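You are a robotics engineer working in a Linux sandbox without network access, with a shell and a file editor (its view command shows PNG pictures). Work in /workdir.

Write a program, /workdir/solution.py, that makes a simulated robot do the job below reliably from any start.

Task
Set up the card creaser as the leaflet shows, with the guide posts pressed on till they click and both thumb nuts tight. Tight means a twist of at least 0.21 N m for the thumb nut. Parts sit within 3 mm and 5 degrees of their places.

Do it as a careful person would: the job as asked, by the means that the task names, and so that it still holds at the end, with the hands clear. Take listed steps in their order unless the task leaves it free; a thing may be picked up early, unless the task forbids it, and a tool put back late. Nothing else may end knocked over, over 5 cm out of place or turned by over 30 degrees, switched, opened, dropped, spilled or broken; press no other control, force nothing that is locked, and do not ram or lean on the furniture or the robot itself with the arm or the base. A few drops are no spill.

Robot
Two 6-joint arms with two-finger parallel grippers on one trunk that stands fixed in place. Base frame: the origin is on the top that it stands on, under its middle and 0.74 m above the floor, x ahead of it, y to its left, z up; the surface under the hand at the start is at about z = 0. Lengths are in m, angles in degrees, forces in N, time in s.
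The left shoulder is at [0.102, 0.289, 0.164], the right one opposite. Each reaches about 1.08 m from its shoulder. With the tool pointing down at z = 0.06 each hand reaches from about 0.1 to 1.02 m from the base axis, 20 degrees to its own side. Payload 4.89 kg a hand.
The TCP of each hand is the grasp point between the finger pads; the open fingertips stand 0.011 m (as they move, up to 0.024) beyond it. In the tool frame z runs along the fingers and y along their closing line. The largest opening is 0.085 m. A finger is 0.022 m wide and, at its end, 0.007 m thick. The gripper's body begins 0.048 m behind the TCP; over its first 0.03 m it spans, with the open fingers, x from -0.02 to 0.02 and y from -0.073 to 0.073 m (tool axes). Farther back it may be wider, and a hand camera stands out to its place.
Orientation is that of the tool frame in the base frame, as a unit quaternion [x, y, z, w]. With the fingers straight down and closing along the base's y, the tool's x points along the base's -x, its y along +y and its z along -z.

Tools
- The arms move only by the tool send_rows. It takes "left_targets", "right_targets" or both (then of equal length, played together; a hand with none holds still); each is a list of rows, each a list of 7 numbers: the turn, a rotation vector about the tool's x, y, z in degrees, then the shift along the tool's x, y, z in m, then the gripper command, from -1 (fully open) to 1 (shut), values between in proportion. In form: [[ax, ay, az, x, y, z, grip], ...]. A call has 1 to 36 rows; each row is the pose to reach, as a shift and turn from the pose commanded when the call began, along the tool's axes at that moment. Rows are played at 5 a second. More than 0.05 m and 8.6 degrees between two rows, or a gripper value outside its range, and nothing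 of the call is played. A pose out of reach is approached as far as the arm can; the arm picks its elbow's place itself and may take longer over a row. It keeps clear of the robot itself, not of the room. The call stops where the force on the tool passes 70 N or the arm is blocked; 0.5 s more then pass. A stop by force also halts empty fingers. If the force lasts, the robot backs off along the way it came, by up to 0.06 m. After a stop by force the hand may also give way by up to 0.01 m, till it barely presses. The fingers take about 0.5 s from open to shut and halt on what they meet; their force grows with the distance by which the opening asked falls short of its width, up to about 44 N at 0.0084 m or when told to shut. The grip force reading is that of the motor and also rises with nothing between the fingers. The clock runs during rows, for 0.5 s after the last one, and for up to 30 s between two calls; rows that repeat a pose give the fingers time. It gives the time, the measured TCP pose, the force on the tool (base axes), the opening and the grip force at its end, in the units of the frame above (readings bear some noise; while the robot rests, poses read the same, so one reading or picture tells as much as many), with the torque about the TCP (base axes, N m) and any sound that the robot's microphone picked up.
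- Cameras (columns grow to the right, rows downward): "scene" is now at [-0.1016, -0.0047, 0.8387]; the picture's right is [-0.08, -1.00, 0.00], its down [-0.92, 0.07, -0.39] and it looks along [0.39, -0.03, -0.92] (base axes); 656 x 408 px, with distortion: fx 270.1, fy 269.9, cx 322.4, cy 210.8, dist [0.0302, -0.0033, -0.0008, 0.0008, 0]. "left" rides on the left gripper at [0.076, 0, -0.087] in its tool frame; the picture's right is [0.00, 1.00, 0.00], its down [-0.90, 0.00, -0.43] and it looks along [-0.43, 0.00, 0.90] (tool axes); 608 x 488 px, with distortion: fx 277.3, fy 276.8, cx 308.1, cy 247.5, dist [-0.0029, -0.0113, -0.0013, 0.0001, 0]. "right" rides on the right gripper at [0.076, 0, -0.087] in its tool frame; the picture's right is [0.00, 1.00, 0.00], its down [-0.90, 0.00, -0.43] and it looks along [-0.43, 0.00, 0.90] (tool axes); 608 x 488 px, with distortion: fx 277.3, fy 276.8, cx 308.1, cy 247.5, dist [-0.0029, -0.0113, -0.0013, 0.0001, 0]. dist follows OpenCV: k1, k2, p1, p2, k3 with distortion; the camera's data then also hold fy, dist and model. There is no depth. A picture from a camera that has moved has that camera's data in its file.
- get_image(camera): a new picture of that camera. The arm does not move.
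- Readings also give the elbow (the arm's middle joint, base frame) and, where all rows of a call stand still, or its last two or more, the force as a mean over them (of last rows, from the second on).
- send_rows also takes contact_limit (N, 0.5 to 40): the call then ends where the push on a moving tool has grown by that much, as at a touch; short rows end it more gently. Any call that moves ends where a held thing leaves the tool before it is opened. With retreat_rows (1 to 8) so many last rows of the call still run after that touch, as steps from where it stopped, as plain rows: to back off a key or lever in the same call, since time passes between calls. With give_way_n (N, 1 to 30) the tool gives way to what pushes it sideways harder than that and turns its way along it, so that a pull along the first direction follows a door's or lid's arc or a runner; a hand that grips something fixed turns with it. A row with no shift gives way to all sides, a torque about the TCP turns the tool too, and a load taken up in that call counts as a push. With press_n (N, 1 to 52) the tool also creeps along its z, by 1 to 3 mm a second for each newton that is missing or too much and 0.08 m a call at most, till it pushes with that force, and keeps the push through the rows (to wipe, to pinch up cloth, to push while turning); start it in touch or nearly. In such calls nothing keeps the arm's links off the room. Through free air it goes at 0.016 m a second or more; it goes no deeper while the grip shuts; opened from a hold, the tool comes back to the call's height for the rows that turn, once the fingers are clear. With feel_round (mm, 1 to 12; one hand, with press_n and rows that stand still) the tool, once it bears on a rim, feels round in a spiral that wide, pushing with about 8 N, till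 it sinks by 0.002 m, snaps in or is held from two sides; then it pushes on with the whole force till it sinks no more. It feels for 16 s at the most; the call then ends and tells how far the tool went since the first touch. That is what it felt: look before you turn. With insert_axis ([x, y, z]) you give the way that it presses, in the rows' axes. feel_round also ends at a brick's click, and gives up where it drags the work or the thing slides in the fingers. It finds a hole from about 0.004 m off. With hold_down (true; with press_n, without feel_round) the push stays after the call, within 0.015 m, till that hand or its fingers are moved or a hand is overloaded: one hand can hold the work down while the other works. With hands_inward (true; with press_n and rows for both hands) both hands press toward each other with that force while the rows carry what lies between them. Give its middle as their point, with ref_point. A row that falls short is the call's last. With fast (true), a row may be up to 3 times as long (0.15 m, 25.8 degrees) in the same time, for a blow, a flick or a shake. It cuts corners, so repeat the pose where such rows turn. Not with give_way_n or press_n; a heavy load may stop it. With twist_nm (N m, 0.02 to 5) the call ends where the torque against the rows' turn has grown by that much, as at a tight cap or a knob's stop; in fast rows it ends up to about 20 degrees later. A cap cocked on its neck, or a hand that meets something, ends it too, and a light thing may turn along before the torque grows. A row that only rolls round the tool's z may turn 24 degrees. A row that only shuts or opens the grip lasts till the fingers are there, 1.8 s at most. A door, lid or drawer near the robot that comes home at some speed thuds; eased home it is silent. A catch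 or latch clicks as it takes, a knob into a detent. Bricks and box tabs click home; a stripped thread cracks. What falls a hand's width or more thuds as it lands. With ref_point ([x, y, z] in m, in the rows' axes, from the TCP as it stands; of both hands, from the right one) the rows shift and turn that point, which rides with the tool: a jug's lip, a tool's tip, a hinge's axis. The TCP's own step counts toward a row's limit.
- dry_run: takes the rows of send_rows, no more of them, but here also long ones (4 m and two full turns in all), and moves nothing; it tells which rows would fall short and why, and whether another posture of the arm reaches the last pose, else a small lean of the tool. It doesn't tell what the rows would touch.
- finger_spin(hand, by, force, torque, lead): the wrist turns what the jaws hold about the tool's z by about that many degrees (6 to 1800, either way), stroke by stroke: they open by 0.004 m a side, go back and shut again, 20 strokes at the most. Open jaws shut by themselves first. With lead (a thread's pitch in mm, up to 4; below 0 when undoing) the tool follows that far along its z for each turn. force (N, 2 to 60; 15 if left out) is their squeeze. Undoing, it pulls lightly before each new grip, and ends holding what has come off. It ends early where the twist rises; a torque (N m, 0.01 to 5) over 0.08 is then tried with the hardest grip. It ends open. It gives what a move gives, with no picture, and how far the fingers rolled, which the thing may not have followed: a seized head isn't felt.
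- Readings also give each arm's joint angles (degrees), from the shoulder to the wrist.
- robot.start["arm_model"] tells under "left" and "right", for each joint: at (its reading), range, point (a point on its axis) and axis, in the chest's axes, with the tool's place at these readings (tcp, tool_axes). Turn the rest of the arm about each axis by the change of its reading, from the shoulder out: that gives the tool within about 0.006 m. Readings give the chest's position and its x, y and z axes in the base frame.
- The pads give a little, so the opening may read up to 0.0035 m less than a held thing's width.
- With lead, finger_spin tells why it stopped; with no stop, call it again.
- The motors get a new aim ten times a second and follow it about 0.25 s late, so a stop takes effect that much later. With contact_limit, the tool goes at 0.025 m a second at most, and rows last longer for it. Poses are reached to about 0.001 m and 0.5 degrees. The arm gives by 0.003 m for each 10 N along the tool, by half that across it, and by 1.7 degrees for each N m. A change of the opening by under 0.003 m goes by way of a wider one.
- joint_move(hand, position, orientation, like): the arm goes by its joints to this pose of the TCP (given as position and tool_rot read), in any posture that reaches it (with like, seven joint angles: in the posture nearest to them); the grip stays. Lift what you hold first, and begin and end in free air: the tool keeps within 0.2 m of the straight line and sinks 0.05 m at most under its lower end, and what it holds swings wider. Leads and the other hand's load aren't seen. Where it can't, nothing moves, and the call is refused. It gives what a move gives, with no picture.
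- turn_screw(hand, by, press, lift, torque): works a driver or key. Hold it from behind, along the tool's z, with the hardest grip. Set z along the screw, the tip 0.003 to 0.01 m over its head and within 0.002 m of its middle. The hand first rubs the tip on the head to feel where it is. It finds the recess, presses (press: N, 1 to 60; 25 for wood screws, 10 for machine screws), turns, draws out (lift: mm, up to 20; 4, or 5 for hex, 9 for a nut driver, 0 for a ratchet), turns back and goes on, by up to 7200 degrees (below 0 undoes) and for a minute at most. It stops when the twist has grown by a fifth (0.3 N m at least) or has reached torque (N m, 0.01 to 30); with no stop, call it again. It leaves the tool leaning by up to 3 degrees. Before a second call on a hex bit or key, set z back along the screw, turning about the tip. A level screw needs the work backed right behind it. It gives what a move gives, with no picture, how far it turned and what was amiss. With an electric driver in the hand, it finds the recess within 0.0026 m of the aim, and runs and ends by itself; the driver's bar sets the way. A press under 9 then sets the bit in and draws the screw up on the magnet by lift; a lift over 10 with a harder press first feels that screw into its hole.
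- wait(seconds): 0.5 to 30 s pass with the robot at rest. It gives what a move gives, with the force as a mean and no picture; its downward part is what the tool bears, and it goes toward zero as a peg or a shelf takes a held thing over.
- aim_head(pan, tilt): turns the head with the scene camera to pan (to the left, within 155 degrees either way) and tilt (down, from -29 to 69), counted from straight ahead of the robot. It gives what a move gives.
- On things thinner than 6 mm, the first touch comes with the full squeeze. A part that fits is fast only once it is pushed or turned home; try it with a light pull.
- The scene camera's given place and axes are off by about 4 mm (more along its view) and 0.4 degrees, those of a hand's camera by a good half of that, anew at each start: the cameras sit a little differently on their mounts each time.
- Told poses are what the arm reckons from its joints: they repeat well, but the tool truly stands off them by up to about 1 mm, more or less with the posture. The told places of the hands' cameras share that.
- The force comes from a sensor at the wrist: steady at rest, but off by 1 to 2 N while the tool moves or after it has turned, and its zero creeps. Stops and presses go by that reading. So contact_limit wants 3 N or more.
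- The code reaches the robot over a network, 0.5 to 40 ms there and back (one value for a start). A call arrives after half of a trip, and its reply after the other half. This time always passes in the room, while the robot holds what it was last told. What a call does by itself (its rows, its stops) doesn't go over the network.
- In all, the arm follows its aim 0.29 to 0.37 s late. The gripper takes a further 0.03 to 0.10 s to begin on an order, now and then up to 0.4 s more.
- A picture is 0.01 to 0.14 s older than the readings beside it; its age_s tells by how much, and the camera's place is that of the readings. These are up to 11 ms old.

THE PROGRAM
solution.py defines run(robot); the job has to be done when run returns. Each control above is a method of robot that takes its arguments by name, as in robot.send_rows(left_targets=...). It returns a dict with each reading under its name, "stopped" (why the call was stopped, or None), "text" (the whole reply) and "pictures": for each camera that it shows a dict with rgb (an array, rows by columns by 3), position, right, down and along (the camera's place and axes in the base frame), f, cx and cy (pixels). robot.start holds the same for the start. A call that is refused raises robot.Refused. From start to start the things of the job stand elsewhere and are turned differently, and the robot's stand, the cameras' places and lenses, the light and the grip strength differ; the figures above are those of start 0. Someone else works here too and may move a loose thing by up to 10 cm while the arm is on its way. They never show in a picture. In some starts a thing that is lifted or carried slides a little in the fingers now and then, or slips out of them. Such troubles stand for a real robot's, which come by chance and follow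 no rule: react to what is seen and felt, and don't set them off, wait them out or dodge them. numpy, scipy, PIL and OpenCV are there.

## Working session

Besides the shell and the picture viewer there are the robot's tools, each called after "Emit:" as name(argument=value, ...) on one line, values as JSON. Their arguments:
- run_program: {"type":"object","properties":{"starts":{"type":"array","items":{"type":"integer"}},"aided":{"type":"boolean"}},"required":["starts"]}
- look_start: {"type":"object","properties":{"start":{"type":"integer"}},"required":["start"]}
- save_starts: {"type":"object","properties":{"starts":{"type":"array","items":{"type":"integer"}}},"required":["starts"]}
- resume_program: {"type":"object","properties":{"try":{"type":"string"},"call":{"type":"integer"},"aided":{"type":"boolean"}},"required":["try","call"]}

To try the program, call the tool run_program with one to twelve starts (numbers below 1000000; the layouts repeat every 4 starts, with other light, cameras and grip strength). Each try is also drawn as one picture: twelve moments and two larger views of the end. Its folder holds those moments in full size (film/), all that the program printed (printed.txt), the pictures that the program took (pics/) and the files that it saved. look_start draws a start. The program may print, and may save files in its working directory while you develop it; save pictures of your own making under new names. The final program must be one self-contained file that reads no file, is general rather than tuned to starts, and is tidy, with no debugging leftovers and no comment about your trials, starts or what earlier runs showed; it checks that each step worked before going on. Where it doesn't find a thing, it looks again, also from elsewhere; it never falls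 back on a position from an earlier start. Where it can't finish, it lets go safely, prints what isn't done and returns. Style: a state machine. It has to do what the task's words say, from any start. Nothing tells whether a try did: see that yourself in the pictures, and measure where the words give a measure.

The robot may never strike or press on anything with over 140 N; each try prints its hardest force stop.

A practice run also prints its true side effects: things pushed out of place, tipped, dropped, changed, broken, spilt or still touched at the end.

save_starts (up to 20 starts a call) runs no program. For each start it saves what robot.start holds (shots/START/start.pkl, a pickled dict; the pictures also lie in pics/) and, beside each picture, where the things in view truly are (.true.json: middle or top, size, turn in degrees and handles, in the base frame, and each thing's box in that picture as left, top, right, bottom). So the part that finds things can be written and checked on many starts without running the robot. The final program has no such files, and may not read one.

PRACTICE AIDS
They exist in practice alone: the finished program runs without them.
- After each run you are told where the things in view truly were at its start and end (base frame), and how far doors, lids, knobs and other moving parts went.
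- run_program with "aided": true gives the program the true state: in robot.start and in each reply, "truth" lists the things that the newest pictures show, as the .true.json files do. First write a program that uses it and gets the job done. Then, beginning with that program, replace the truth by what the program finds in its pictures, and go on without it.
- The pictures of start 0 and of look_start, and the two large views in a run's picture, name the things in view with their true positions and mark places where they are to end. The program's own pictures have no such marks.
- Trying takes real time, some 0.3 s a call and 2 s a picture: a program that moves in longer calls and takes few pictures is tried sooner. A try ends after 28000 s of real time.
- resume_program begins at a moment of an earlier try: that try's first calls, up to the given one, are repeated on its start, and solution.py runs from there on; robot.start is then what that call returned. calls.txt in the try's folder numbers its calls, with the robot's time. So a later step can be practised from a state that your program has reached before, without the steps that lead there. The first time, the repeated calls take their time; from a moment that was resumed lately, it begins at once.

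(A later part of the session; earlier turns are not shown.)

```bash
cd /workdir; cat src/50_arm.py src/60_table.py src/65_grasp.py
```

```text
# ---------------------------------------------------------------- the arms

OVER_ALL = 0.215                        # what is carried passes at this height, over the finished creaser
OVER_LOOSE = 0.085                      # and at this height over the loose parts
ROW_SHIFT, ROW_TURN = 0.045, 8.0


class Trouble(Exception):
    """Something didn't go as planned."""


def raised(pose, height):
    return Pose(vec(*pose.at[:2], max(pose.at[2], height)), pose.rot)


class Arm:
    OFFSET = 0.134                      # of the arm's plane from its base axis, toward the other arm
    WRIST = 0.242                       # from the TCP back to the wrist
    NEAREST = 0.265                     # the wrist comes no nearer to the base axis
    LONGEST = 0.815                     # from the shoulder to the forearm's end

    def __init__(self, robot, name):
        self.robot, self.name = robot, name
        self.side = 1 if name == "left" else -1
        self.base = vec(0.06, 0.42 * self.side, 0.164)
        self.mount, self.plate = CAMERA_MOUNT, None
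        self.grip, self.station, self.heard = -1.0, None, ""
        self.read(robot.start)
        self.commanded = self.pose

    def read(self, reply):
        self.reply = reply
        self.pose = Pose(np.array(reply[self.name + "_position"], float), Rot.from_quat(reply[self.name + "_tool_rot"]))
        self.opening = float(reply[self.name + "_grip_width"])
        self.heard += "".join(line for line in reply.get("text", "").splitlines() if line.startswith("heard"))
        return reply

    def facing(self, pose):
        """The heading of the arm's plane."""
        out = pose(-self.WRIST * UP) - self.base
        return heading(out) + self.side * np.degrees(np.arcsin(min(1, self.OFFSET / np.hypot(*out[:2]))))

    def wrist(self, pose):
        """The wrist's three joints, from the hand's to the forearm's."""
        across = turn("z", self.facing(pose)).apply([0, 1, 0])
        last, back = pose(-self.WRIST * UP), np.cross(across, pose.rot.apply(UP))
        middle = last + 0.1 * back / np.linalg.norm(back)
        return last, middle, middle + self.side * self.OFFSET * across

    def roll(self, pose):
        """The last joint's angle from the middle of its range, and the tool's yaw counted to match."""
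        facing = self.facing(pose)
        roll = wrap(heading(pose.rot.apply([0, 1, 0])) - 90 - facing)
        return roll, facing + roll

    @property
    def yaw(self):
        return self.roll(self.pose)[1]

    def may_reach(self, pose):
        last, _, first = self.wrist(pose)
        return (gap(last, self.base) > self.NEAREST and np.linalg.norm(first - self.base) < self.LONGEST
                and abs(self.roll(pose)[0]) < 166)

    def keeps_off(self, pose, columns):
        """Whether the wrist's links, which come low as the hand leans, stay clear of the columns."""
        last, middle, first = self.wrist(pose)
        links = np.vstack([np.linspace(last, middle, 5), np.linspace(middle, first + 0.3 * (first - middle), 8)])
        return clearance(links, columns) > 0.06

    def path(self, goals, shift=ROW_SHIFT, angle=ROW_TURN):
        """Poses in even steps through the goals; the hand turns the way round that its last joint allows."""
        poses = []
        for a, b in zip([self.commanded] + goals, goals):
            yaw_a, yaw_b = self.roll(a)[1], self.roll(b)[1]
            if abs(self.roll(a)[0]) > 166 and abs(wrap(yaw_b - yaw_a)) < 45:
                yaw_a = yaw_b - wrap(yaw_b - yaw_a)
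            lean_a, lean_b = turn("z", -yaw_a) * a.rot, turn("z", -yaw_b) * b.rot
            tip = (lean_a.inv() * lean_b).as_rotvec()
            sweep = abs(yaw_b - yaw_a) + np.degrees(np.linalg.norm(tip))
            count = int(max(np.linalg.norm(b.at - a.at) / shift, sweep / angle)) + 1
            poses += [Pose(a.at + t * (b.at - a.at), turn("z", yaw_a + t * (yaw_b - yaw_a)) * lean_a * Rot.from_rotvec(t * tip))
                      for t in np.arange(1, count + 1) / count]
        return poses

    def rows(self, poses):
        """The poses as rows; their rotation vectors run on past a half turn without a jump."""
        rows, last = [], np.zeros(3)
        for step in (self.commanded.inv() * pose for pose in poses):
            spin = np.degrees(step.rot.as_rotvec())
            last = min(spin, spin * (1 - 360 / max(np.linalg.norm(spin), 1e-9)),
                       key=lambda option: np.linalg.norm(option - last) + 1e3 * (np.linalg.norm(option) > 355))
            rows.append([*last.tolist(), *step.at.tolist(), self.grip])
        return {self.name + "_targets": rows}

    def track(self, goal):
        """Keeps up with the commanded pose, which rows count from; small misses are the joints' play."""
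        miss = np.r_[self.pose.at - goal.at, (self.pose.rot * goal.rot.inv()).as_rotvec()]
        self.commanded = goal.nudged(miss * np.where(np.abs(miss) > np.repeat([0.001, 0.012], 3), 1.0, 0.25))

    def play(self, poses, **options):
        for first in range(0, len(poses), 36):
            chunk = poses[first:first + 36]
            self.read(self.robot.send_rows(**self.rows(chunk), **options))
            self.track(chunk[-1])
            if self.reply["stopped"]:
                break
        return self.reply

    def off(self, goal):
        return np.linalg.norm(goal.at - self.pose.at), np.degrees((goal.rot * self.pose.rot.inv()).magnitude())

    def move(self, *goals):
        """Moves through free air."""
        stopped = self.play(self.path(list(goals)))["stopped"]
        if not stopped and not within(self.off(goals[-1]), ((0, 0.003), (0, 2))):
            self.wait()
            self.track(goals[-1])
            stopped = self.play(self.path([goals[-1]]))["stopped"]
        if stopped or not within(self.off(goals[-1]), ((0, 0.006), (0, 3))):
            raise Trouble(f"the {self.name} hand didn't get where it was sent: {stopped or 'it fell short'}")

    def lower(self, goal, shift=0.005, limit=5):
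        """Goes toward the goal till something is touched; tells whether it got there."""
        for _ in range(2):
            start = self.pose.at[2]
            stopped = self.play(self.path([goal], shift), contact_limit=limit)["stopped"] or ""
            if "force" not in stopped or self.off(goal)[0] < 0.001 or start - self.pose.at[2] < 0.001:
                break
        return self.pose.at[2] < goal.at[2] + 0.0015

    def pull(self, height):
        """Goes up with a light pull; tells whether it got there."""
        self.play(self.path([raised(self.commanded, height)], 0.002), contact_limit=12)
        return self.pose.at[2] > height - 0.002

    def press(self, force, rows=5, **options):
        down = self.pose.rot.inv().apply(-UP).tolist()
        return self.play([self.commanded] * rows, press_n=force, insert_axis=down, **options)

    def spin(self, by, pitch_mm, **options):
        """Turns what is between the fingers, stroke by stroke, along its thread; tells why that stopped early."""
        reply = self.read(self.robot.finger_spin(hand=self.name, by=by, lead=float(np.sign(by)) * pitch_mm, **options))
        self.commanded = self.pose
        self.set_opening(self.opening)
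        return reply["stopped"] or ""

    def stands_twist(self, width, torque):
        """Grips a thing of that width and turns it slowly clockwise; tells whether it held against the torque."""
        unloaded = self.wait()[self.name + "_ft_torque"][2]
        taken_up = self.open(0)[self.name + "_ft_torque"][2] - unloaded
        if abs(self.opening - width) > 0.003:
            return False
        turned = Pose(self.commanded.at, turn("z", -20) * self.commanded.rot)
        stopped = self.play(self.path([turned], angle=1), twist_nm=max(torque - taken_up, 0.03))["stopped"]
        return "torque grew" in (stopped or "")

    def set_opening(self, opening):
        self.grip = float(np.clip(1 - 2 * opening / FULL_OPENING, -1, 1))

    def open(self, opening):
        """Opens the fingers that far; 0 grips."""
        self.set_opening(opening)
        return self.play([self.commanded] * 3)

    def wait(self):
        return self.read(self.robot.wait(seconds=0.5))

    def look(self):
        self.wait()
        picture = self.robot.get_image(camera=self.name)["pictures"][self.name]
        return View(picture, self.pose.at, self.mount, self.opening)

    def rise(self, height):
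        """Goes straight up, as near to that height as the arm can."""
        if self.commanded.at[2] < height - 0.005:
            stopped = self.play(self.path([raised(self.commanded, height)]))["stopped"]
            if stopped and "force" in stopped:
                raise Trouble(f"the {self.name} hand is caught")

    def route(self, goals, hang=0.03):
        """A way to the goals, over everything on the table, that the arm can follow; else None."""
        height = OVER_ALL + hang
        start, end = raised(self.commanded, height), raised(goals[0], height)
        middle = self.plate.at if self.plate else vec(0.3, 0, 0)
        ways = [[start, end], [start, Pose(vec(middle[0] + 0.06, middle[1], height), end.rot), end]]
        if gap(start.at, middle) > 0.17:
            nearer = middle + (start.at - middle) * 0.14 / gap(start.at, middle)
            ways.append([raised(self.commanded, OVER_LOOSE + hang), Pose(vec(*nearer[:2], height), start.rot), end])
        if gap(self.pose.at, goals[0].at) < 0.01 and self.off(goals[0])[1] < 3:
            ways = [[]]
        for way in ways:
            if all(map(self.may_reach, way[1:] + goals)) and self.can_follow(way + goals):
                return way + goals
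        return None

    def can_follow(self, goals):
        poses = self.path(goals, 0.12, 30)
        try:
            return "every row is in reach" in self.robot.dry_run(**self.rows(poses))["text"]
        except self.robot.Refused:
            return False

    def travel(self, goal, hang=0.03):
        way = self.route([goal], hang)
        if way is None:
            raise Trouble(f"the {self.name} arm finds no way to where it is needed")
        self.move(*way)

    def outpost(self, outward, reach, height):
        """A pose of the empty hand by the arm's own heading (outward is away from the other arm)."""
        facing = turn("z", self.side * outward)
        at = self.base + facing.apply([reach, -self.side * self.OFFSET, 0])
        return Pose(vec(*at[:2], height), tool_turn(self.side * outward))

    def stand_by(self, station):
        """Gets out of the way: "parked" at its own side, or "tucked" high up to free the table near its base."""
        parked = self.outpost(20, 0.34, 0.38)
        tuck = [self.outpost(20, 0.3, 0.68)] + [self.outpost(outward, 0.24, 0.7) for outward in (0, -20, -45)]
        if self.station == "tucked" and station != "tucked":
            self.move(*tuck[::-1], parked)
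        elif self.station is None:
            self.move(*(self.route([parked]) or [raised(self.commanded, parked.at[2]), parked]))
        if station == "tucked" and self.station != "tucked":
            self.move(*tuck)
        self.station = station


# ---------------------------------------------------------------- what stands where

WORK_AREA = [(-0.05, 0.55), (-0.5, 0.55)]
ROBOT_FEET = [pillar((0, 0), 0.05, 0.06), pillar((0.06, 0.42), 0.078, 0.1), pillar((0.06, -0.42), 0.078, 0.1)]


def column_of(kind, pose):
    corners = pose(kind.corners())
    top = corners[:, 2].max()
    if kind.round and abs(pose.tilt - 90) > 80:
        return pillar(pose.at, kind.size[0] / 2, top)
    middle, sides, angle = cv2.minAreaRect(np.float32(corners[:, :2]))
    return Column(Pose(vec(*middle, 0), turn("z", angle)), tuple(np.divide(sides, 2)), 0.0, top)


class Table:
    """The loose parts as last seen, and the steps that are done."""

    def __init__(self):
        self.loose, self.done = [], []
        self.fallen = set()             # kinds of which a part may have fallen over

    def fixed(self, plate):
        stubs = [(xy, 0.007, 0.02) for xy in SCREWS] + [(xy, 0.004, PIN_TOP) for xy in POST_PINS + GUIDE_PINS]
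        shafts = [((0, y), SHAFT_RADIUS, STUD_TOP) for y in (SHAFT_Y, -SHAFT_Y)]
        return (ROBOT_FEET + [Column(plate, (PLATE_HALF, PLATE_HALF), 0.0, PLATE_TOP)]
                + [pillar(plate(vec(*xy, 0)), radius, top) for xy, radius, top in stubs + shafts]
                + [column_of(step.kind, plate * step.seat) for step in self.done])

    def obstacles(self, plate, but=None):
        return self.fixed(plate) + [column_of(part.kind, part.pose) for part in self.loose
                                    if but is None or gap(part.centre, but.centre) > 0.012]

    def mask_creaser(self, view, plate):
        def block(xy, half, low, high):
            return plate(np.array([(*np.add(xy, corner), z) for corner in rectangle(half, half) for z in (low, high)]))

        view.cover(block((0, 0), PLATE_HALF, 0, PLATE_TOP), view.bare)
        for xy in SCREWS:
            view.cover(block(xy, 0.006, PLATE_TOP, 0.02))
        for y in (SHAFT_Y, -SHAFT_Y):
            view.cover(block((0, y), SHAFT_RADIUS, PLATE_TOP, STUD_TOP))
        for step in self.done:
            view.cover((plate * step.seat)(step.kind.corners()))

    def find(self, view, plate, area, kinds, strictness=1.0):
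        """The loose parts in the area that the view shows. Of two readings of a thing, the likelier one counts."""
        def likelihood(part):
            return part.score + 0.15 * any(is_same(part, old) for old in self.loose)

        self.mask_creaser(view, plate)
        fixed, kept = self.fixed(plate), []
        for part in sorted(find_parts(view, kinds, area, plate, self.fallen), key=likelihood, reverse=True):
            if (part.score >= strictness * part.sure and within(part.centre, WORK_AREA)
                    and clearance(part.centre[None], fixed) > 0.003 and clearance(part.centre[None], ROBOT_FEET) > 0.02
                    and not any(overlap(view, part, other) for other in kept)):
                kept.append(part)
        return [right_way_up(view, part, self.loose) if part.kind in self.fallen else part for part in kept]

    def note(self, view, plate, area, kinds):
        """Brings the loose parts in the area up to date from a view, and gives those that it shows."""
        seen = self.find(view, plate, area, kinds)
        for old in list(self.loose):
            rivals = [new for new in seen if gap(new.centre, old.centre) < 0.4 * (new.kind.size[1] + old.kind.size[1])]
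            if any(new.range > old.range + 0.1 and (new.kind is not old.kind or gap(new.centre, old.centre) < 0.004)
                   for new in rivals):
                seen = [new for new in seen if new not in rivals]
            elif rivals or self.is_gone(view, old, seen):
                self.loose.remove(old)
        self.loose += seen
        return seen

    @staticmethod
    def is_gone(view, part, seen):
        again = judge(view, part.kind, part.pose)
        return (again.range < max(0.3, part.range) and view.agreement(part.kind.model, part.pose)[1] > 0.85
                and again.score < 0.7 * part.sure and not any(overlap(view, part, other) for other in seen))

    def forget(self, part):
        self.loose = [other for other in self.loose if gap(other.centre, part.centre) > 0.012]

    def remember(self, part):
        self.forget(part)
        self.loose.append(part)

    def free_spots(self, plate, near, arms):
        """Spots of the table that have room round them and that both arms reach, best first."""
        obstacles = self.obstacles(plate)
        spots = [vec(x, y, 0) for x, y in product(np.arange(0.12, 0.43, 0.03), np.arange(-0.2, 0.3, 0.03))
                 if min(gap((x, y), arm.base) for arm in arms) > 0.3]
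        return sorted(spots, key=lambda spot: 0.1 * gap(spot, near) - min(clearance(spot[None], obstacles), 0.08))


# ---------------------------------------------------------------- grasps

PAD_BITE = 0.006                        # the point that is gripped lies this far up from the fingertips
FINGER_ROOM = 0.016                     # the fingers come down this much wider than the part
LETTING_GO = 0.008                      # and this much wider to leave it, or where there is little room
RIGHTING = (45, -45)                    # a part taken at one of these leans and put down at the other is turned by 90


@dataclass
class Grasp:
    tool: Pose
    held: Pose                          # the part in the tool frame
    width: float
    lean: float
    opening: float                      # with which the fingers come down
    flaw: float = 0.0                   # above 0 for a makeshift, which only serves to move the part


def swing_of(held):
    """The lean of the tool at which the held part is upright."""
    up = held.rot.apply(UP)
    return wrap(np.degrees(np.arctan2(up[0], up[2])) + 180)


def grasps_of(part, leans):
    """Grasps that close across the part's upright axis, as deep as what it rests on allows."""
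    kind, pose, lying, facing = part.kind, part.pose, part.lying, part.facing
    spins = kind.round and not lying
    levels = [kind.height - kind.grip - PAD_BITE if pose.tilt > 90 else kind.grip + PAD_BITE]
    if lying:
        levels = [share * kind.height for share in ((0.55, 0.25, 0.8) if kind.height > 0.03 else (0.55,))]
    for yaw, lean, level in product(range(-180, 180, 15) if spins else (facing, facing + 180), leans, levels):
        rot, bite = tool_turn(yaw, lean), pose(UP * level)
        width = kind.size[1] if kind.round else np.ptp(pose(kind.corners()) @ rot.apply([0, 1, 0]))
        now = bite[2] - pose(kind.corners())[:, 2].min()
        later = now if lean not in RIGHTING else level if lying else kind.size[1] / 2
        sine, cosine = abs(np.sin(np.radians(lean))), np.cos(np.radians(lean))
        aside = np.clip(0.7 * (later - now), -0.004, 0.004)         # toward the pad's lower corner
        depth = min(PAD_BITE, (min(now + aside * sine, later - aside * sine) - 0.0015 - 0.011 * sine) / cosine)
        tool = Pose(bite - rot.apply([aside * np.sign(lean), 0, fingertip(width) - depth]), rot)
        square_on = pose if lying or not (spins or yaw != facing) else Pose(pose.at, turn("z", yaw - pose.yaw) * pose.rot)
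        grasp = Grasp(tool, tool.inv() * square_on, width, lean, width + FINGER_ROOM)
        if grasp.opening < FULL_OPENING and (lean not in RIGHTING or abs(swing_of(grasp.held)) < pose.tilt):
            yield grasp


def makeshifts_of(part, leans):
    """Grasps for a part that is hemmed in: by any two opposite sides, with the pads' edges, or high up."""
    corners = part.pose(part.kind.corners())
    yaws = range(-180, 180, 15) if part.kind.round and not part.lying else part.facing + vec(0, 90, 180, 270)
    for yaw, lean, aside, lift in product(yaws, leans, (0, -0.008, 0.008), (0, 0.004, 0.01)):
        rot = tool_turn(yaw, lean)
        width = round(np.ptp(corners @ rot.apply([0, 1, 0])), 3)
        tool = Pose(part.centre + UP * lift - rot.apply([aside, 0, fingertip(min(width, FULL_OPENING)) - 0.003]), rot)
        if width + FINGER_ROOM < FULL_OPENING and tool(np.vstack(finger_blocks(width)))[:, 2].min() > 0.0015:
            yield Grasp(tool, tool.inv() * part.pose, width, lean, width + FINGER_ROOM, 1 + 2000 * abs(aside) + 3000 * lift)


def hover_over(tool):
    return raised(tool, max(0.115, tool.at[2] + 0.05))
```

```bash
cd /workdir; cat src/70_job.py
```

```text
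# ---------------------------------------------------------------- the job

PALM_ON_STUD = 0.144                    # the lowest that the TCP can go over a shaft
CLEAR = OVER_ALL + 0.03                 # the height at which an empty hand passes over everything
NUT_PITCH_MM, NUT_RUN = 1.25, 0.008
NUT_TORQUE, PROOF_TORQUE = 0.3, 0.26    # in N m; 0.21 counts as tight
TRIES_PER_STEP = 24


class Job:
    """The state machine: each state does its piece of work and returns the next state."""

    def __init__(self, robot):
        self.robot = robot
        self.arms = [Arm(robot, "right"), Arm(robot, "left")]
        self.table = Table()
        self.todo = leaflet_steps()
        self.unproven = [step for step in self.todo if step.kind is NUT]
        self.rough_plate = self.part = self.grasp = self.held = self.seat = None
        self.tries = self.misses = 0

    def run(self):
        state = self.locate_plate
        while state:
            try:
                state = state()
            except (Trouble, self.robot.Refused, ValueError, cv2.error) as trouble:
                print(f"{self.todo[0] if self.todo else 'finishing'}: {trouble}")
                state = self.after_trouble(state)

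    # ------------------------------------------------------------ helpers

    @property
    def step(self):
        return self.todo[0]

    @property
    def hang(self):
        """How far what the hand carries can reach under the TCP."""
        return max(0.03, np.linalg.norm(self.held(self.step.kind.corners())[:, ::2], axis=1).max())

    @property
    def entry(self):
        """The level at which the part meets its pins, shaft or stud."""
        return PIN_TOP if self.step.kind in (POST, GUIDE) else STUD_TOP if self.step.kind in (BAR, NUT) else SHOULDER

    def again(self, state):
        """Counts a try at the present step, and gives up after too many."""
        self.tries += 1
        return state if self.tries <= TRIES_PER_STEP else self.give_up

    def other(self, arm):
        return self.arms[arm is self.arms[0]]

    def take_over(self, arm, idle_station="parked"):
        """Makes this arm the working one, with the other out of its way."""
        idle = self.other(arm)
        if idle.station is None and arm.station != "tucked":
            idle.stand_by("parked")
        if idle.station != idle_station or arm.station == "tucked":
            self.park_both()
            idle.stand_by(idle_station)
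        self.arm, arm.station = arm, None

    def park_both(self):
        for arm in sorted(self.arms, key=lambda arm: arm.station == "tucked"):
            arm.stand_by("parked")

    def observe(self, view, area):
        kinds = [kind for kind in KINDS if any(step.kind is kind for step in self.todo)]
        return self.table.note(view, self.arm.plate, area, kinds)

    def known(self):
        return [part for part in self.table.loose if part.kind is self.step.kind]

    def look_toward(self, spot, bearings):
        """Looks at a spot of the table from high up, along the first bearing that the arm can take."""
        self.arm.set_opening(FULL_OPENING)
        for bearing in bearings:
            stand = Pose(vec(*spot[:2], 0.25) + turn("z", bearing).apply([0.05, 0, 0]), tool_turn(bearing))
            way = self.arm.route([stand])
            if way:
                self.arm.move(*way)
                self.observe(self.arm.look(), square(spot, 0.22))
                return

    def rank_grasps(self, arm, part, leans, makeshift=False):
        """The grasps that leave room round the hand, best first."""
        obstacles = self.table.obstacles(arm.plate, but=part)
        over_it = arm is self.arm and gap(arm.pose.at, part.centre) < 0.03
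        ranked = []
        for grasp in (makeshifts_of if makeshift else grasps_of)(part, leans):
            if not (arm.may_reach(grasp.tool) and arm.keeps_off(grasp.tool, obstacles)):
                continue
            points = grasp.tool(hand_points(grasp.opening))
            room = clearance(points, obstacles)
            if room < 0.003:
                grasp.opening = grasp.width + LETTING_GO
                if room < -0.003 or clearance(grasp.tool(hand_points(grasp.opening)), obstacles) < 0.001:
                    continue
            roll, yaw = arm.roll(grasp.tool)
            toward_leaflet = max(0, points[points[:, 2] < 0.28, 0].max() - 0.48)
            crowding = max(0, 0.25 - gap(grasp.tool(CAMERA_MOUNT.at), self.other(arm).base))
            turning = 0.2 * min(abs(yaw - arm.yaw), 30) if over_it else 0.02 * abs(yaw - self.fitting_yaw(self.step, arm))
            if toward_leaflet < 0.09:
                ranked.append((-1000 * min(room, 0.02) + 0.5 * abs(grasp.lean) - 0.1 * grasp.lean + 0.1 * max(0, abs(roll) - 120)
                               + 60 * (toward_leaflet + crowding) + turning + grasp.flaw, grasp))
        return best_first(ranked)

    @staticmethod
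    def fitting_yaw(step, arm):
        """The hand works across the shafts, with its camera on the outer side of the one that it fits to."""
        return arm.plate.yaw - 90 * (np.sign(step.seat.at[1]) or arm.side)

    def holds(self):
        return abs(self.arm.opening - self.grasp.width + 0.0008) < 0.003

    def see_held(self):
        """Measures the part in the fingers again; tells whether it is still there."""
        view = self.arm.look()
        if self.holds():
            self.held = find_held(view, self.step.kind, self.held)
        return self.holds()

    def sits_well(self):
        """Whether the part is held straight and deep enough to be fitted; a nut has to turn about the tool's axis."""
        kind = self.step.kind
        aside, _, sunk = self.held(kind.middle) - self.grasp.held(kind.middle)
        limits = (2.5, 0.0012, 0.003) if kind is NUT else (4, 0.003, kind.height - kind.grip - 0.005)
        return not self.grasp.flaw and all(np.abs([swing_of(self.held), aside, sunk]) < limits)

    def tool_at(self, level):
        """The tool's pose that puts the held part straight over its seat, with its underside at that level."""
        return self.seat.moved(UP * (level - self.seat.at[2])) * self.held.inv()

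    def release_level(self):
        """How low the hand can take the part; on a shaft the palm meets the stud, and the part slides the rest."""
        level = self.seat.at[2]
        return level if self.step.kind in (POST, GUIDE) else level + max(0.0, PALM_ON_STUD - self.tool_at(level).at[2])

    def seats(self):
        """The turns in which the held part may go to its seat, best first."""
        arm, kind = self.arm, self.step.kind
        outer = self.fitting_yaw(self.step, arm)
        swings = np.arange(-15, 15.1, 1.5) if kind is POST else [0]
        seats = [Pose(arm.plate(self.step.seat.at), turn("z", outer + half + swing)) for half in (0, 180) for swing in swings]
        if kind is not POST:
            return seats
        hand = hand_points(self.grasp.width + LETTING_GO)
        columns = [column for column in self.table.fixed(arm.plate) if column.top > PIN_TOP]
        rooms = [clearance((seat * self.held.inv())(hand), columns) for seat in seats]
        return best_first((-room + 2e-6 * abs(wrap(seat.yaw - outer)), seat) for room, seat in zip(rooms, seats) if room > 0.001)

    def let_go(self):
        self.held = None
        self.arm.open(self.grasp.width + LETTING_GO)

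    # ------------------------------------------------------------ states: getting to know the table

    def locate_plate(self):
        self.rough_plate = find_plate(View(self.robot.start["pictures"]["scene"]), WORK_AREA)
        for pan, tilt in ((0, 67), (25, 55), (-25, 55)):
            if not self.rough_plate:
                self.park_both()
                self.robot.aim_head(pan=pan, tilt=tilt)
                self.rough_plate = find_plate(View(self.robot.get_image(camera="scene")["pictures"]["scene"]), WORK_AREA)
        if self.rough_plate:
            return self.calibrate_hands
        print("the base plate is nowhere to be seen")
        return self.give_up

    def calibrate_hands(self):
        """Each hand looks at the plate from four sides, which also shows the parts round it."""
        arm = next((arm for arm in self.arms[::-1] if arm.plate is None), None)
        if arm is None:
            return self.choose
        self.take_over(arm)
        views = []
        for yaw in (-90, 0, 90, 180):
            arm.travel(self.rough_plate * Pose(UP * 0.235, tool_turn(-arm.side * yaw)), hang=0.02)
            views.append(arm.look())
        found = [plate for plate in (find_plate(view, square(self.rough_plate.at, 0.04)) for view in views) if plate]
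        if not found:
            raise Trouble(f"the {arm.name} camera doesn't show the base plate")
        plate, mount = calibrate(views, Pose(np.mean([plate.at for plate in found], axis=0), found[0].rot))
        if min(view.agreement(PLATE, plate)[0] for view in views) < 0.55:
            self.rough_plate = found[0]
            raise Trouble(f"the {arm.name} camera's views of the base plate don't agree")
        arm.plate, arm.mount, self.rough_plate = plate, mount, plate
        for view in views:
            self.observe(view, WORK_AREA)
        self.look_toward(plate.at + vec(0.03, 0.2 * arm.side, 0), [arm.side * bearing for bearing in (90, 45, 0)])
        return self.calibrate_hands

    def search_near(self):
        """Looks for the part round the place where it was last."""
        last, yaw = self.part.centre, self.arm.yaw
        self.table.forget(self.part)
        self.arm.rise(CLEAR)
        for swing in (0, 120, -120):
            self.look_toward(last, [yaw + swing, yaw + 1.5 * swing + 30])
            if any(gap(part.centre, last) < 0.15 for part in self.known()):
                return self.choose
        return self.search_table if self.step.kind in self.table.fallen else self.choose

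    def search_table(self):
        """Looks all over the table, till it shows a part of the kind that wasn't known."""
        count, middle = len(self.known()), self.arm.plate.at
        side = np.sign(self.step.seat.at[1]) or self.arm.side
        spots = [vec(x, y, 0) for x, y in product((0.38, 0.13), (-0.28, -0.08, 0.16, 0.34))]
        for spot in sorted(spots, key=lambda spot: (side * spot[1] < 0, -spot[0], abs(spot[1]))):
            near = min(self.arms, key=lambda arm: gap(arm.base, spot))
            crossing = gap(near.base, spot) < 0.25
            self.take_over(self.other(near) if crossing else near, "tucked" if crossing else "parked")
            self.look_toward(spot + 0.25 * (middle - spot), heading(spot - middle) + vec(0, 45, -45, 90, -90, 180))
            if len(self.known()) > count:
                break
        if self.known():
            return self.choose
        if self.step.kind not in self.table.fallen:
            self.table.fallen.add(self.step.kind)
            return self.search_table
        print(f"no {self.step.kind.name} is to be seen")
        return self.give_up

    # ------------------------------------------------------------ states: fetching a part

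    def choose(self):
        if not self.todo:
            return self.prove_tight
        if not self.known():
            return self.again(self.search_table)
        side = np.sign(self.step.seat.at[1])
        self.part = max(self.known(), key=lambda part: side * part.centre[1] + 4 * min(part.score - part.kind.sure, 0.12))
        return self.again(self.approach)

    def approach(self):
        """Brings a hand over the part: the near one, else the far one, with the fingers leaning if need be."""
        near = min(self.arms, key=lambda arm: gap(arm.base, self.part.centre))
        far, leaning, any_lean = self.other(near), (15, -15, 30, -30), range(-45, 46, 15)
        options = [(near, RIGHTING), (far, RIGHTING)] if self.part.pose.tilt > 45 else []
        options += [(near, (0,)), (far, (0,)), (far, leaning), (near, leaning)]
        makeshifts = [(near, any_lean), (far, any_lean)]
        for arm, leans in makeshifts + options if self.misses > 2 else options + makeshifts:
            for self.grasp in self.rank_grasps(arm, self.part, leans, leans is any_lean)[:16]:
                self.take_over(arm, "parked" if arm is near else "tucked")
                way = arm.route([hover_over(self.grasp.tool), self.grasp.tool, raised(self.grasp.tool, CLEAR + 0.03)])
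                if way:
                    arm.set_opening(self.grasp.opening)
                    arm.move(*way[:-2])
                    return self.aim
        self.table.forget(self.part)
        raise Trouble("no hand can get at it")

    def aim(self):
        """Looks at the part from close over it, since it may have been moved."""
        last, view = self.part, self.arm.look()
        leeway = 0.01 if last.pose.tilt < 10 else 0.02
        seen = [part for part in self.observe(view, square(last.centre, 0.13))
                if part.kind is last.kind and gap(part.centre, last.centre) < leeway]
        self.table.remember(last)
        if last.lying and all(part.score < last.score - 0.1 for part in seen):
            again, agreement = fit_again(view, last)
            seen = [again] if agreement > 0.5 else seen
        seen = seen or self.table.find(view, self.arm.plate, square(last.centre, 0.8 * leeway), [last.kind], 0.4)
        if not seen:
            return self.missed
        self.table.forget(last)
        self.part = seen[0]
        self.table.remember(self.part)
        grasps = self.rank_grasps(self.arm, self.part, [self.grasp.lean], self.grasp.flaw > 0)
        for grasp in grasps[:3] if self.grasp.flaw or self.part.axis @ last.axis > 0.7 else ():
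            shift, swing = self.arm.off(hover_over(grasp.tool))
            if shift < 1.5 * leeway and swing < 10 and self.arm.can_follow([hover_over(grasp.tool), grasp.tool]):
                self.grasp = grasp
                return self.pick
        return self.again(self.approach)

    def pick(self):
        """Comes down round the part, and closes if it is still there."""
        arm, tool = self.arm, self.grasp.tool
        arm.set_opening(self.grasp.opening)
        arm.move(hover_over(tool))
        if not arm.lower(tool):
            return self.missed
        if not self.grasp.flaw:
            again, agreement = fit_again(arm.look(), self.part)
            shift = np.linalg.norm(again.centre - self.part.centre)
            if agreement < (0.6 if self.part.pose.tilt < 10 else 0.35) or shift > 0.004:
                return self.missed
            tool = tool.moved(again.centre - self.part.centre)
            if shift > 0.0006:
                arm.lower(tool)
        arm.open(0)
        if not self.holds():
            print(f"{self.step}: the fingers didn't close on it")
            arm.open(self.grasp.opening)
            return self.missed
        offset = arm.pose.inv()((tool * self.grasp.held).at) - self.grasp.held.at
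        self.held = self.grasp.held.moved(offset * [1, 0, 1])
        self.table.forget(self.part)
        self.misses = 0
        return self.carry

    def missed(self):
        """The part isn't as it was thought to be: it was moved or has tipped over, or it leans on something."""
        self.misses += 1
        if self.misses > 1:
            self.table.fallen.add(self.step.kind)
        return self.search_near

    def carry(self):
        """Takes the part over its seat and measures how it sits in the fingers there."""
        if not self.sits_well():
            return self.set_down
        for self.seat in self.seats()[:8]:
            way = self.arm.route([self.tool_at(OVER_ALL), self.tool_at(self.release_level())], self.hang)
            if way:
                self.arm.move(*way[:-1])
                if not self.see_held():
                    return self.lost
                return self.fit_part if self.sits_well() else self.set_down
        return self.set_down

    def placings(self):
        """Poses of the tool that rest the held part on a free spot: as upright as the hand can lean it, else as it lay."""
        arm, kind = self.arm, self.step.kind
        swing = swing_of(self.held)
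        righted = min((swing, swing - 90 * np.sign(swing), wrap(swing - 180)), key=lambda lean: abs(lean) > 55)
        obstacles, hand = self.table.obstacles(arm.plate), hand_points(self.grasp.width + LETTING_GO)
        spots = self.table.free_spots(arm.plate, arm.pose.at, self.arms)[:30]
        leans = [self.grasp.lean] if self.grasp.flaw else [righted, self.grasp.lean]
        for lean, spot, turned in product(leans, spots, (0, 45, -45, 90, -90, 135, -135, 180)):
            rest = kind.resting(tool_turn(arm.yaw + turned, lean) * self.held.rot)
            part = Sighting(kind, rest.moved(spot), 1.0, 0.3, self.part.proof)
            tool = part.pose * self.held.inv()
            points = np.vstack([tool(hand), part.pose(kind.corners())])
            near = min(self.arms, key=lambda each: gap(each.base, spot))
            if (arm.may_reach(tool) and arm.keeps_off(tool, obstacles) and clearance(points, obstacles) > 0.01
                    and points[points[:, 2] < 0.28, 0].max() < 0.5
                    and self.rank_grasps(near, part, (0,) if part.pose.tilt < 45 else RIGHTING)):
                yield tool, part

    def set_down(self):
        """Puts the held part down, to take it afresh."""
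        for tool, part in self.placings():
            way = self.arm.route([tool.moved(UP * 0.02), tool], self.hang)
            if way:
                self.arm.move(*way[:-1])
                if not self.holds():
                    return self.lost
                self.arm.lower(tool.moved(-UP * 0.004), 0.003, 4)
                self.let_go()
                self.table.remember(part)
                self.arm.move(hover_over(self.arm.commanded))
                return self.choose
        print(f"{self.step}: there is no free spot to put it down")
        return self.give_up

    def lost(self):
        """The part has left the fingers: it may have dropped toward its seat, or it lies somewhere, any way up."""
        print(f"{self.step}: it slipped out of the fingers")
        self.let_go()
        self.table.fallen.add(self.step.kind)
        if gap(self.arm.pose.at, self.arm.plate(self.step.seat.at)) < 0.006:
            self.part = Sighting(self.step.kind, self.seat, 0.0)
            return self.feel_for_it
        self.part = Sighting(self.step.kind, Pose((self.part.centre + self.arm.pose.at) / 2), 0.0)
        return self.search_near

    def feel_for_it(self):
        """Feels whether a part that dropped over its seat is caught where it goes on, and takes it again if so."""
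        arm, kind = self.arm, self.step.kind
        level = self.entry - {POST: 0.003, NUT: 0.005}.get(kind, 0)
        caught = self.seat.moved(UP * (level - self.seat.at[2])) * self.grasp.held.inv()
        if kind in (POST, NUT) or arm.pose.at[2] > caught.at[2] - 0.003:
            arm.lower(caught)
            arm.open(0)
            if self.holds():
                self.held = self.grasp.held
                return self.again(self.tighten if kind is NUT else self.carry)
            self.let_go()
        return self.search_near if kind in (POST, NUT) else self.check

    # ------------------------------------------------------------ states: fitting a part

    def fit_part(self):
        """Lowers the part onto its pins, shaft or stud, and feels for the way in where it catches."""
        arm, kind = self.arm, self.step.kind
        entry = self.entry
        goal = STUD_TOP - 0.004 if kind is NUT else self.release_level()
        bottom = self.tool_at(goal if goal > self.seat.at[2] and kind is not NUT else goal - 0.003)

        def short_by():
            return (arm.pose * self.held).at[2] - goal

        def stuck():
            return self.holds() and ("snap" not in arm.heard if kind is POST else short_by() > 0.002)

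        arm.heard = ""
        arm.move(self.tool_at(OVER_ALL))
        if arm.lower(self.tool_at(entry + 0.006)):
            arm.lower(bottom, 0.004 if entry == SHOULDER else 0.002, 4)
        if (arm.pose * self.held).at[2] > max(entry, STUD_TOP * (entry == SHOULDER)) + 0.01:
            return self.draw_back if self.holds() else self.lost
        if stuck() and entry != SHOULDER:
            arm.press({POST: 16, NUT: 6}.get(kind, 10), 7)
        for width in (3,) if entry == PIN_TOP else (3, 5):
            if stuck() and short_by() > 0.002:
                arm.press({POST: 20, NUT: 8}.get(kind, 10), 3, feel_round=width)
            if stuck() and entry == SHOULDER:
                arm.lower(arm.commanded.moved(UP * (bottom.at[2] - arm.commanded.at[2])), limit=6)
        for force in (22, 35):
            if stuck() and kind is POST and short_by() < 0.004:
                arm.press(force, 6)
        if not self.holds():
            return self.lost
        if stuck():
            return self.draw_back
        if kind is NUT:
            return self.tighten
        self.let_go()
        return self.check

    def draw_back(self):
        """Lifts a part that didn't seem to go on, to try again; one that stands a light pull is on after all."""
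        if self.arm.pull(self.arm.pose.at[2] + 0.012) or not self.holds():
            print(f"{self.step}: it didn't go on")
            self.arm.rise(self.tool_at(OVER_ALL).at[2])
            return self.again(self.carry if self.tries % 2 else self.set_down)
        if self.step.kind is NUT:
            return self.again(self.tighten)
        self.let_go()
        return self.check

    def tighten(self):
        """Screws the nut down till the twist rises; one that binds high up, or doesn't take, comes off again."""
        arm = self.arm
        arm.press(6, 3)
        top = max(arm.pose.at[2], self.tool_at(self.seat.at[2] + NUT_RUN).at[2])
        held, self.held = self.held, None
        for _ in range(5):
            stopped = arm.spin(900, NUT_PITCH_MM, torque=NUT_TORQUE)
            if stopped or top - arm.pose.at[2] > NUT_RUN + 0.003:
                break
        if "torque asked for" in stopped and top - arm.pose.at[2] > NUT_RUN - 0.003:
            return self.check
        for _ in range(5):
            if arm.pose.at[2] < top + 0.001 and "come off" in arm.spin(-900, NUT_PITCH_MM, torque=2 * NUT_TORQUE):
                break
        arm.open(0)
        self.held = held
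        return self.draw_back if self.holds() else self.lost

    def check(self):
        """Looks at the part from beside the creaser, from up to three places: it has to be in its seat."""
        arm = self.arm
        arm.rise(CLEAR)
        arm.set_opening(FULL_OPENING)
        seat, start = arm.plate * self.step.seat, arm.commanded
        for aside in (vec(0.05, 0, 0), vec(0.07, 0.05, 0), vec(0.03, -0.05, 0)):
            way = arm.route([start * Pose(aside)])
            if way:
                arm.move(*way)
            if is_seated(arm.look(), self.step.kind, seat):
                print(f"{self.step}: done")
                self.table.done.append(self.todo.pop(0))
                self.part, self.tries = None, 0
                return self.choose
        print(f"{self.step}: it isn't in its seat")
        self.table.fallen.add(self.step.kind)
        self.part = Sighting(self.step.kind, seat, 0.0)
        return self.again(self.search_near)

    def prove_tight(self):
        """With both nuts on, takes hold of each again and measures the twist that it stands."""
        if not self.unproven:
            return self.finish
        arm, step, width = self.arm, self.unproven[-1], NUT.size[0]
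        at = arm.plate(step.seat.at) + UP * (NUT.grip + fingertip(width))
        for yaw in self.fitting_yaw(step, arm) + vec(0, 180):
            tool = Pose(at, tool_turn(yaw))
            way = arm.route([raised(tool, CLEAR), tool, Pose(at, tool_turn(yaw - 20))])
            if way:
                arm.set_opening(width + 0.01)
                arm.move(*way[:-2])
                arm.lower(tool)
                if arm.stands_twist(width, PROOF_TORQUE):
                    print(f"{step}: it stands a twist of {PROOF_TORQUE} N m")
                    self.unproven.pop()
                else:
                    arm.spin(720, NUT_PITCH_MM, torque=NUT_TORQUE)
                arm.open(width + 0.01)
                arm.rise(CLEAR)
                break
        return self.again(self.prove_tight) if self.unproven else self.finish

    # ------------------------------------------------------------ states: ending

    def after_trouble(self, failed):
        if failed in (self.give_up, self.finish):
            return self.finish if failed == self.give_up else None
        if self.held is not None:
            return self.again(self.set_down if self.holds() else self.lost)
        if failed in (self.check, self.tighten):
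            return self.again(self.check)
        if all(arm.plate for arm in self.arms):
            return self.again(self.choose)
        return self.again(self.calibrate_hands if self.rough_plate else self.locate_plate)

    def give_up(self):
        """Puts down what the hand still holds, if it can where that was taken from."""
        arm = self.arm
        if self.held is not None and self.holds():
            arm.move(*(arm.route([hover_over(self.grasp.tool)], self.hang) or [arm.commanded]))
            arm.lower(arm.commanded.moved(UP * (self.grasp.tool.at[2] - arm.commanded.at[2])))
            self.let_go()
        return self.finish

    def finish(self):
        left = [str(step) for step in self.todo] or [f"tightening the {step}" for step in self.unproven]
        print("not done: " + ", ".join(left) if left else "the card creaser is set up")
        self.park_both()
        return None


def run(robot):
    Job(robot).run()
```

```bash
cd /workdir; ls runs | tail -40; for s in 40 41 42 43 44 45 46 47 48 49; do echo == $s; grep -v ": done" runs/020_start$s/printed.txt; tail -1 runs/020_start$s/calls.txt | cut -c1-150; done; cat lg.py dev.py hook_drop.py; cat build.sh
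```

```text
015_start27
015_start28
016_start21
016_start22
016_start25
016_start27
016_start29
016_start30
016_start31
016_start32
016_start33
016_start34
017_start0
017_start1
017_start2
017_start27
017_start4
017_start5
018_start0
018_start1
018_start2
018_start3
018_start6
018_start7
019_start0
019_start1
019_start2
019_start3
019_start6
019_start7
020_start40
020_start41
020_start42
020_start43
020_start44
020_start45
020_start46
020_start47
020_start48
020_start49
== 40
card guide: the left hand didn't get where it was sent: stopped in row 7 (left hand): the held thing left the tool; the commanded pose is now the measured one
card guide: it slipped out of the fingers
card guide: the left hand didn't get where it was sent: stopped in row 30 (left hand): the held thing left the tool; the commanded pose is now the measured one
card guide: it slipped out of the fingers
no card guide is to be seen
not done: card guide, red spacer on the amber side, red spacer on the black side, grooved wheel on the black side, ridged wheel on the amber side, blue spacer on the amber side, blue spacer on the black side, grooved wheel on the black side, ridged wheel on the amber side, yellow spacer on the amber side, yellow spacer on the black side, bridge bar, thumb nut on the amber side, thumb nut on the black side
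295 560.3 s send_rows
== 41
thumb nut on the black side: it stands a twist of 0.26 N m
thumb nut on the amber side: it stands a twist of 0.26 N m
the card creaser is set up
532 1137.4 s send_rows
== 42
thumb nut on the black side: it stands a twist of 0.26 N m
thumb nut on the amber side: it stands a twist of 0.26 N m
the card creaser is set up
525 1145.2 s send_rows
== 43
grooved wheel on the black side: the left hand didn't get where it was sent: stopped in row 23 (left hand): the held thing left the tool; the commanded pose is now the measured one
grooved wheel on the black side: it slipped out of the fingers
thumb nut on the black side: it stands a twist of 0.26 N m
thumb nut on the amber side: it stands a twist of 0.26 N m
the card creaser is set up
569 1103.4 s send_rows
== 44
guide post on the black side: it slipped out of the fingers
ridged wheel on the amber side: the right hand didn't get where it was sent: stopped in row 10 (right hand): the held thing left the tool; the commanded pose is now the measured one
ridged wheel on the amber side: it slipped out of the fingers
thumb nut on the black side: it stands a twist of 0.26 N m
thumb nut on the amber side: it stands a twist of 0.26 N m
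the card creaser is set up
594 1162.6 s send_rows
== 45
blue spacer on the amber side: the left hand didn't get where it was sent: stopped in row 7 (left hand): the held thing left the tool; the commanded pose is now the measured one
blue spacer on the amber side: it slipped out of the fingers
thumb nut on the black side: it stands a twist of 0.26 N m
thumb nut on the amber side: it stands a twist of 0.26 N m
the card creaser is set up
547 1194.9 s send_rows
== 46
ridged wheel on the amber side: the right hand didn't get where it was sent: stopped in row 8 (right hand): the held thing left the tool; the commanded pose is now the measured one
ridged wheel on the amber side: it slipped out of the fingers
ridged wheel on the amber side: the right hand didn't get where it was sent: stopped in row 10 (right hand): the held thing left the tool; the commanded pose is now the measured one
ridged wheel on the amber side: it slipped out of the fingers
thumb nut on the black side: the left hand didn't get where it was sent: stopped in row 7 (left hand): the held thing left the tool; the commanded pose is now the measured one
thumb nut on the black side: it slipped out of the fingers
thumb nut on the black side: it slipped out of the fingers
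thumb nut on the black side: no hand can get at it
no thumb nut is to be seen
not done: thumb nut on the black side
653 1144.8 s send_rows
== 47
thumb nut on the black side: it stands a twist of 0.26 N m
thumb nut on the amber side: it stands a twist of 0.26 N m
the card creaser is set up
581 1143.1 s send_rows
== 48
ridged wheel on the amber side: the right hand didn't get where it was sent: stopped in row 11 (right hand): the held thing left the tool; the commanded pose is now the measured one
ridged wheel on the amber side: it slipped out of the fingers
thumb nut on the black side: it stands a twist of 0.26 N m
thumb nut on the amber side: it stands a twist of 0.26 N m
the card creaser is set up
524 1137.7 s send_rows
== 49
blue spacer on the black side: the left hand didn't get where it was sent: stopped in row 12 (left hand): the held thing left the tool; the commanded pose is now the measured one
blue spacer on the black side: it slipped out of the fingers
thumb nut on the black side: it stands a twist of 0.26 N m
thumb nut on the amber side: it stands a twist of 0.26 N m
the card creaser is set up
549 1139.8 s send_rows
import pickle, sys, cv2, numpy as np
from sol import *
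np.set_printoptions(precision=4, suppress=True, linewidth=200)
def PP(q): return None if q is None else Pose(np.array(q[0]), Rot.from_quat(q[1]))
_c={}
def log(run):
    if run not in _c:
        import glob
        _c[run]=pickle.load(open(glob.glob('/workdir/runs/%s*/log.pkl'%run)[0] if '_' not in run else '/workdir/runs/%s/log.pkl'%run,'rb'))
    return _c[run]
def pic(e):
    p=dict(e['pic']); p['rgb']=cv2.imdecode(p['rgb'],1); return p
def view(e):
    return View(pic(e), e['tcp'], PP(e['mount']), e['opening']) if 'tcp' in e else View(pic(e))
def draw(e, models=(), crop=None, scale=2, label=None):
    v=view(e); im=cv2.resize(pic(e)['rgb'][...,::-1].copy(),None,fx=scale,fy=scale,interpolation=cv2.INTER_CUBIC)
    for m,pose,col in models:
        _,uv,n,w,_=v.trace(m,pose)
        for p,ww in zip(uv,w):
            if ww>0: cv2.circle(im,tuple(np.round((p+0.5)*scale-0.5).astype(int)),1,col,-1)
    if crop: x0,y0,x1,y1=[int(c*scale) for c in crop]; im=im[y0:y1,x0:x1]
    if 'tcp' in e: im=im[::-1,::-1].copy()
    if label: cv2.putText(im,label,(3,14),0,0.45,(0,0,255),1)
    return im
def sheet(ims, cols=3, name='v/a.png'):
    h=max(i.shape[0] for i in ims); w=max(i.shape[1] for i in ims)
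    ims=[cv2.copyMakeBorder(i,0,h-i.shape[0],0,w-i.shape[1],0) for i in ims]
    while len(ims)%cols: ims.append(np.zeros_like(ims[0]))
    cv2.imwrite('/workdir/'+name,np.vstack([np.hstack(ims[i:i+cols]) for i in range(0,len(ims),cols)]))
def kind_of(e): return [k for k in KINDS if e['step'].startswith(k.name)][0]


# ================= development logging only =================
import re, pickle, time, traceback
np.set_printoptions(precision=4, suppress=True, linewidth=200)
LOG=[]; TXT=[]; CUR={'state':None,'truth':None,'job':None}
def say(*a): TXT.append(' '.join(map(str,a)))
_print=print
def print(*a):
    say(">>",*a)
    if not str(a[0]).endswith((": done","N m","test drop")): _print(str(a[0])[:90])
class Proxy:
    def __init__(s,r): s._r=r; s.start=r.start; s.Refused=r.Refused; s.t=0; s.n=0
    def __getattr__(s,name):
        f=getattr(s._r,name)
        def call(**kw):
            try: rep=f(**kw)
            except s.Refused as e: say('  REFUSED',name,e); raise
            s.n+=1
            j=CUR['job']
            if rep.get('truth'): CUR['truth']=rep['truth']
            if j.held is not None and j.todo and rep.get('truth') and j.arm.name+'_position' in rep:
                T=Pose(np.array(rep[j.arm.name+'_position']),Rot.from_quat(rep[j.arm.name+'_tool_rot'])); k=j.step.kind
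                c=[t for t in rep['truth'] if t['name']==k.name]
                if c:
                    t=min(c,key=lambda t:np.linalg.norm(t['centre']-T.at)); d=(T.inv()(np.array(t['centre']))-j.grasp.held(k.middle))*1000
                    CUR['dev']=d,t['tilt']
                    if np.abs(d).max()>2.6 or t['tilt']>4: say('      true slide',np.round(d,1),t['tilt'])
            if name=='get_image':
                p=dict(rep['pictures'][kw['camera']]); p['rgb']=cv2.imencode('.png',p['rgb'])[1]
                a=[a for a in j.arms if a.name==kw['camera']]
                e=dict(state=CUR['state'],step=str(j.todo[0]) if j.todo else None,cam=kw['camera'],pic=p,truth=rep.get('truth'),t=s.t,ndone=len(j.table.done))
                P=lambda q: None if q is None else (q.at,q.rot.as_quat())
                if a: a=a[0]; e.update(tcp=a.pose.at,opening=a.opening,mount=P(a.mount),plate=P(a.plate),held=P(j.held),part=None if j.part is None else P(j.part.pose))
                LOG.append(e); say('  #%d pic'%s.n,len(LOG)-1)
            elif name=='dry_run':
                if 'every row' not in rep['text']: say('  dry:',re.sub(r'row \d+(, \d+)+ ','',rep['text'])[:130].replace('\n',' | '))
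            elif name!='wait':
                s.t=rep['time_s']; n='left' if 'left_targets' in kw or kw.get('hand')=='left' else 'right'
                std=('time_s','left','right','chest','head','stops so','truth')
                ex=[l.replace('the force on the tool changed by as much as was asked','TOUCH').replace('; the commanded pose now lies on the row\'s line, as far along as the tool got','')[:130] for l in rep['text'].split('\n') if not l.startswith(std)]
                o={k:v for k,v in kw.items() if 'targets' not in k and k not in('insert_axis','hand')}
                R=Rot.from_quat(rep[n+'_tool_rot'])
                say('  #%d'%s.n,s.t,n[0],len(kw.get(n+'_targets',[])),o or '',rep[n+'_position'],'yaw %.1f tilt %.1f'%(wrap(heading(R.apply([0,1,0]))-90),180-Pose(0,R).tilt),'F',rep.get(n+'_mean force',rep[n+'_ft_force']),'Tz',rep[n+'_ft_torque'][2],'w',rep[n+'_grip_width'],ex or '')
            return rep
        return call
def _wrap(name):
    f=getattr(Job,name)
    def g(self):
        CUR['state']=name; say('==',name,self.todo[0] if self.todo else '',self.tries)
        if name in('approach','aim','pick') and self.part: say('  part',self.part.centre,'tilt %.0f'%self.part.pose.tilt,'%.2f'%self.part.score,'head %.0f proof %.2f'%(self.part.facing,self.part.proof))
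        if name=='pick': say('  grasp lean',self.grasp.lean,'flaw',self.grasp.flaw)
        r=f(self)
        if name in('calibrate_hands','search_table'):
            for p in self.table.loose: say('    map',p.kind.name,p.centre,'%.0f %.0f %.2f %.2f'%(p.pose.yaw,p.pose.tilt,p.score,p.range))
            for a in self.arms:
                if a.plate: say('    plate',a.name,a.plate.at,'%.2f'%a.plate.yaw,a.mount.at-CAMERA_MOUNT.at)
        return r
    setattr(Job,name,g)
for _n in 'locate_plate calibrate_hands search_near search_table give_up choose approach aim pick carry set_down lost fit_part draw_back tighten check finish prove_tight feel_for_it missed'.split():
    if hasattr(Job,_n): _wrap(_n)
_fh=find_held
def find_held(view,kind,expected,*a):
    r=_fh(view,kind,expected,*a)
    say('  HELD',kind.name,expected.at*1000,None if r is None else ((r.at-expected.at)*1000,'swing %.1f'%(180-r.tilt),np.round(view.agreement(kind.model,view.tool*r),2)))
    return r
_fr=fit_again
def fit_again(view,part):
    r=_fr(view,part)
    say('  JUDGE',(r[0].centre-part.centre)*1000,np.round(r[1],2))
    return r
_is=is_seated
def is_seated(view,kind,seat):
    r=_is(view,kind,seat); say('  CHECK',r,np.round(view.agreement(kind.model,seat),2)); return r
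def run(robot):
    j=CUR['job']=Job(Proxy(robot))
    if 'HOOK' in globals(): HOOK(j)
    try: j.run()
    except Exception: say(traceback.format_exc()); _print(traceback.format_exc()[-120:])
    open('log.txt','w').write('\n'.join(TXT)); pickle.dump(LOG,open('log.pkl','wb'))


def HOOK(j):
    seed=int(abs(j.arms[0].pose.at[0]*1e4+j.arms[1].pose.at[1]*1e4)+j.robot.start['pictures']['scene']['rgb'][:20,:20].sum())
    rng=np.random.default_rng(seed+SEED); w=np.array([3,3,3,2,2,.5,.5,2,2,.5,.5,1,1,1,2,2]); want={}
    for n in rng.choice(16,NDROP,replace=False,p=w/w.sum()): want[int(n)]='carry' if rng.random()<0.55 else 'fit_part'
    say('DROP at',want)
    play=Arm.play
    def p(self,poses,**o):
        n=len(j.table.done)
        if want.get(n)==CUR['state'] and len(poses)>(6 if CUR['state']=='carry' else 3):
            del want[n]; k=int(rng.integers(1,len(poses)-1)); play(self,poses[:k],**o); g=self.grip
            self.set_opening(self.opening+0.006); play(self,[self.commanded]*2); self.grip=g; play(self,[self.commanded]*3)
            say('>> DROPPED',j.step,self.pose.at); raise Trouble('test drop')
        return play(self,poses,**o)
    Arm.play=p
SEED,NDROP=2,4
#!/bin/bash
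# usage: build.sh [extra dev files...]
cd /workdir; cat src/[0-9]*.py > sol.py; cat sol.py "$@" > solution.py
```

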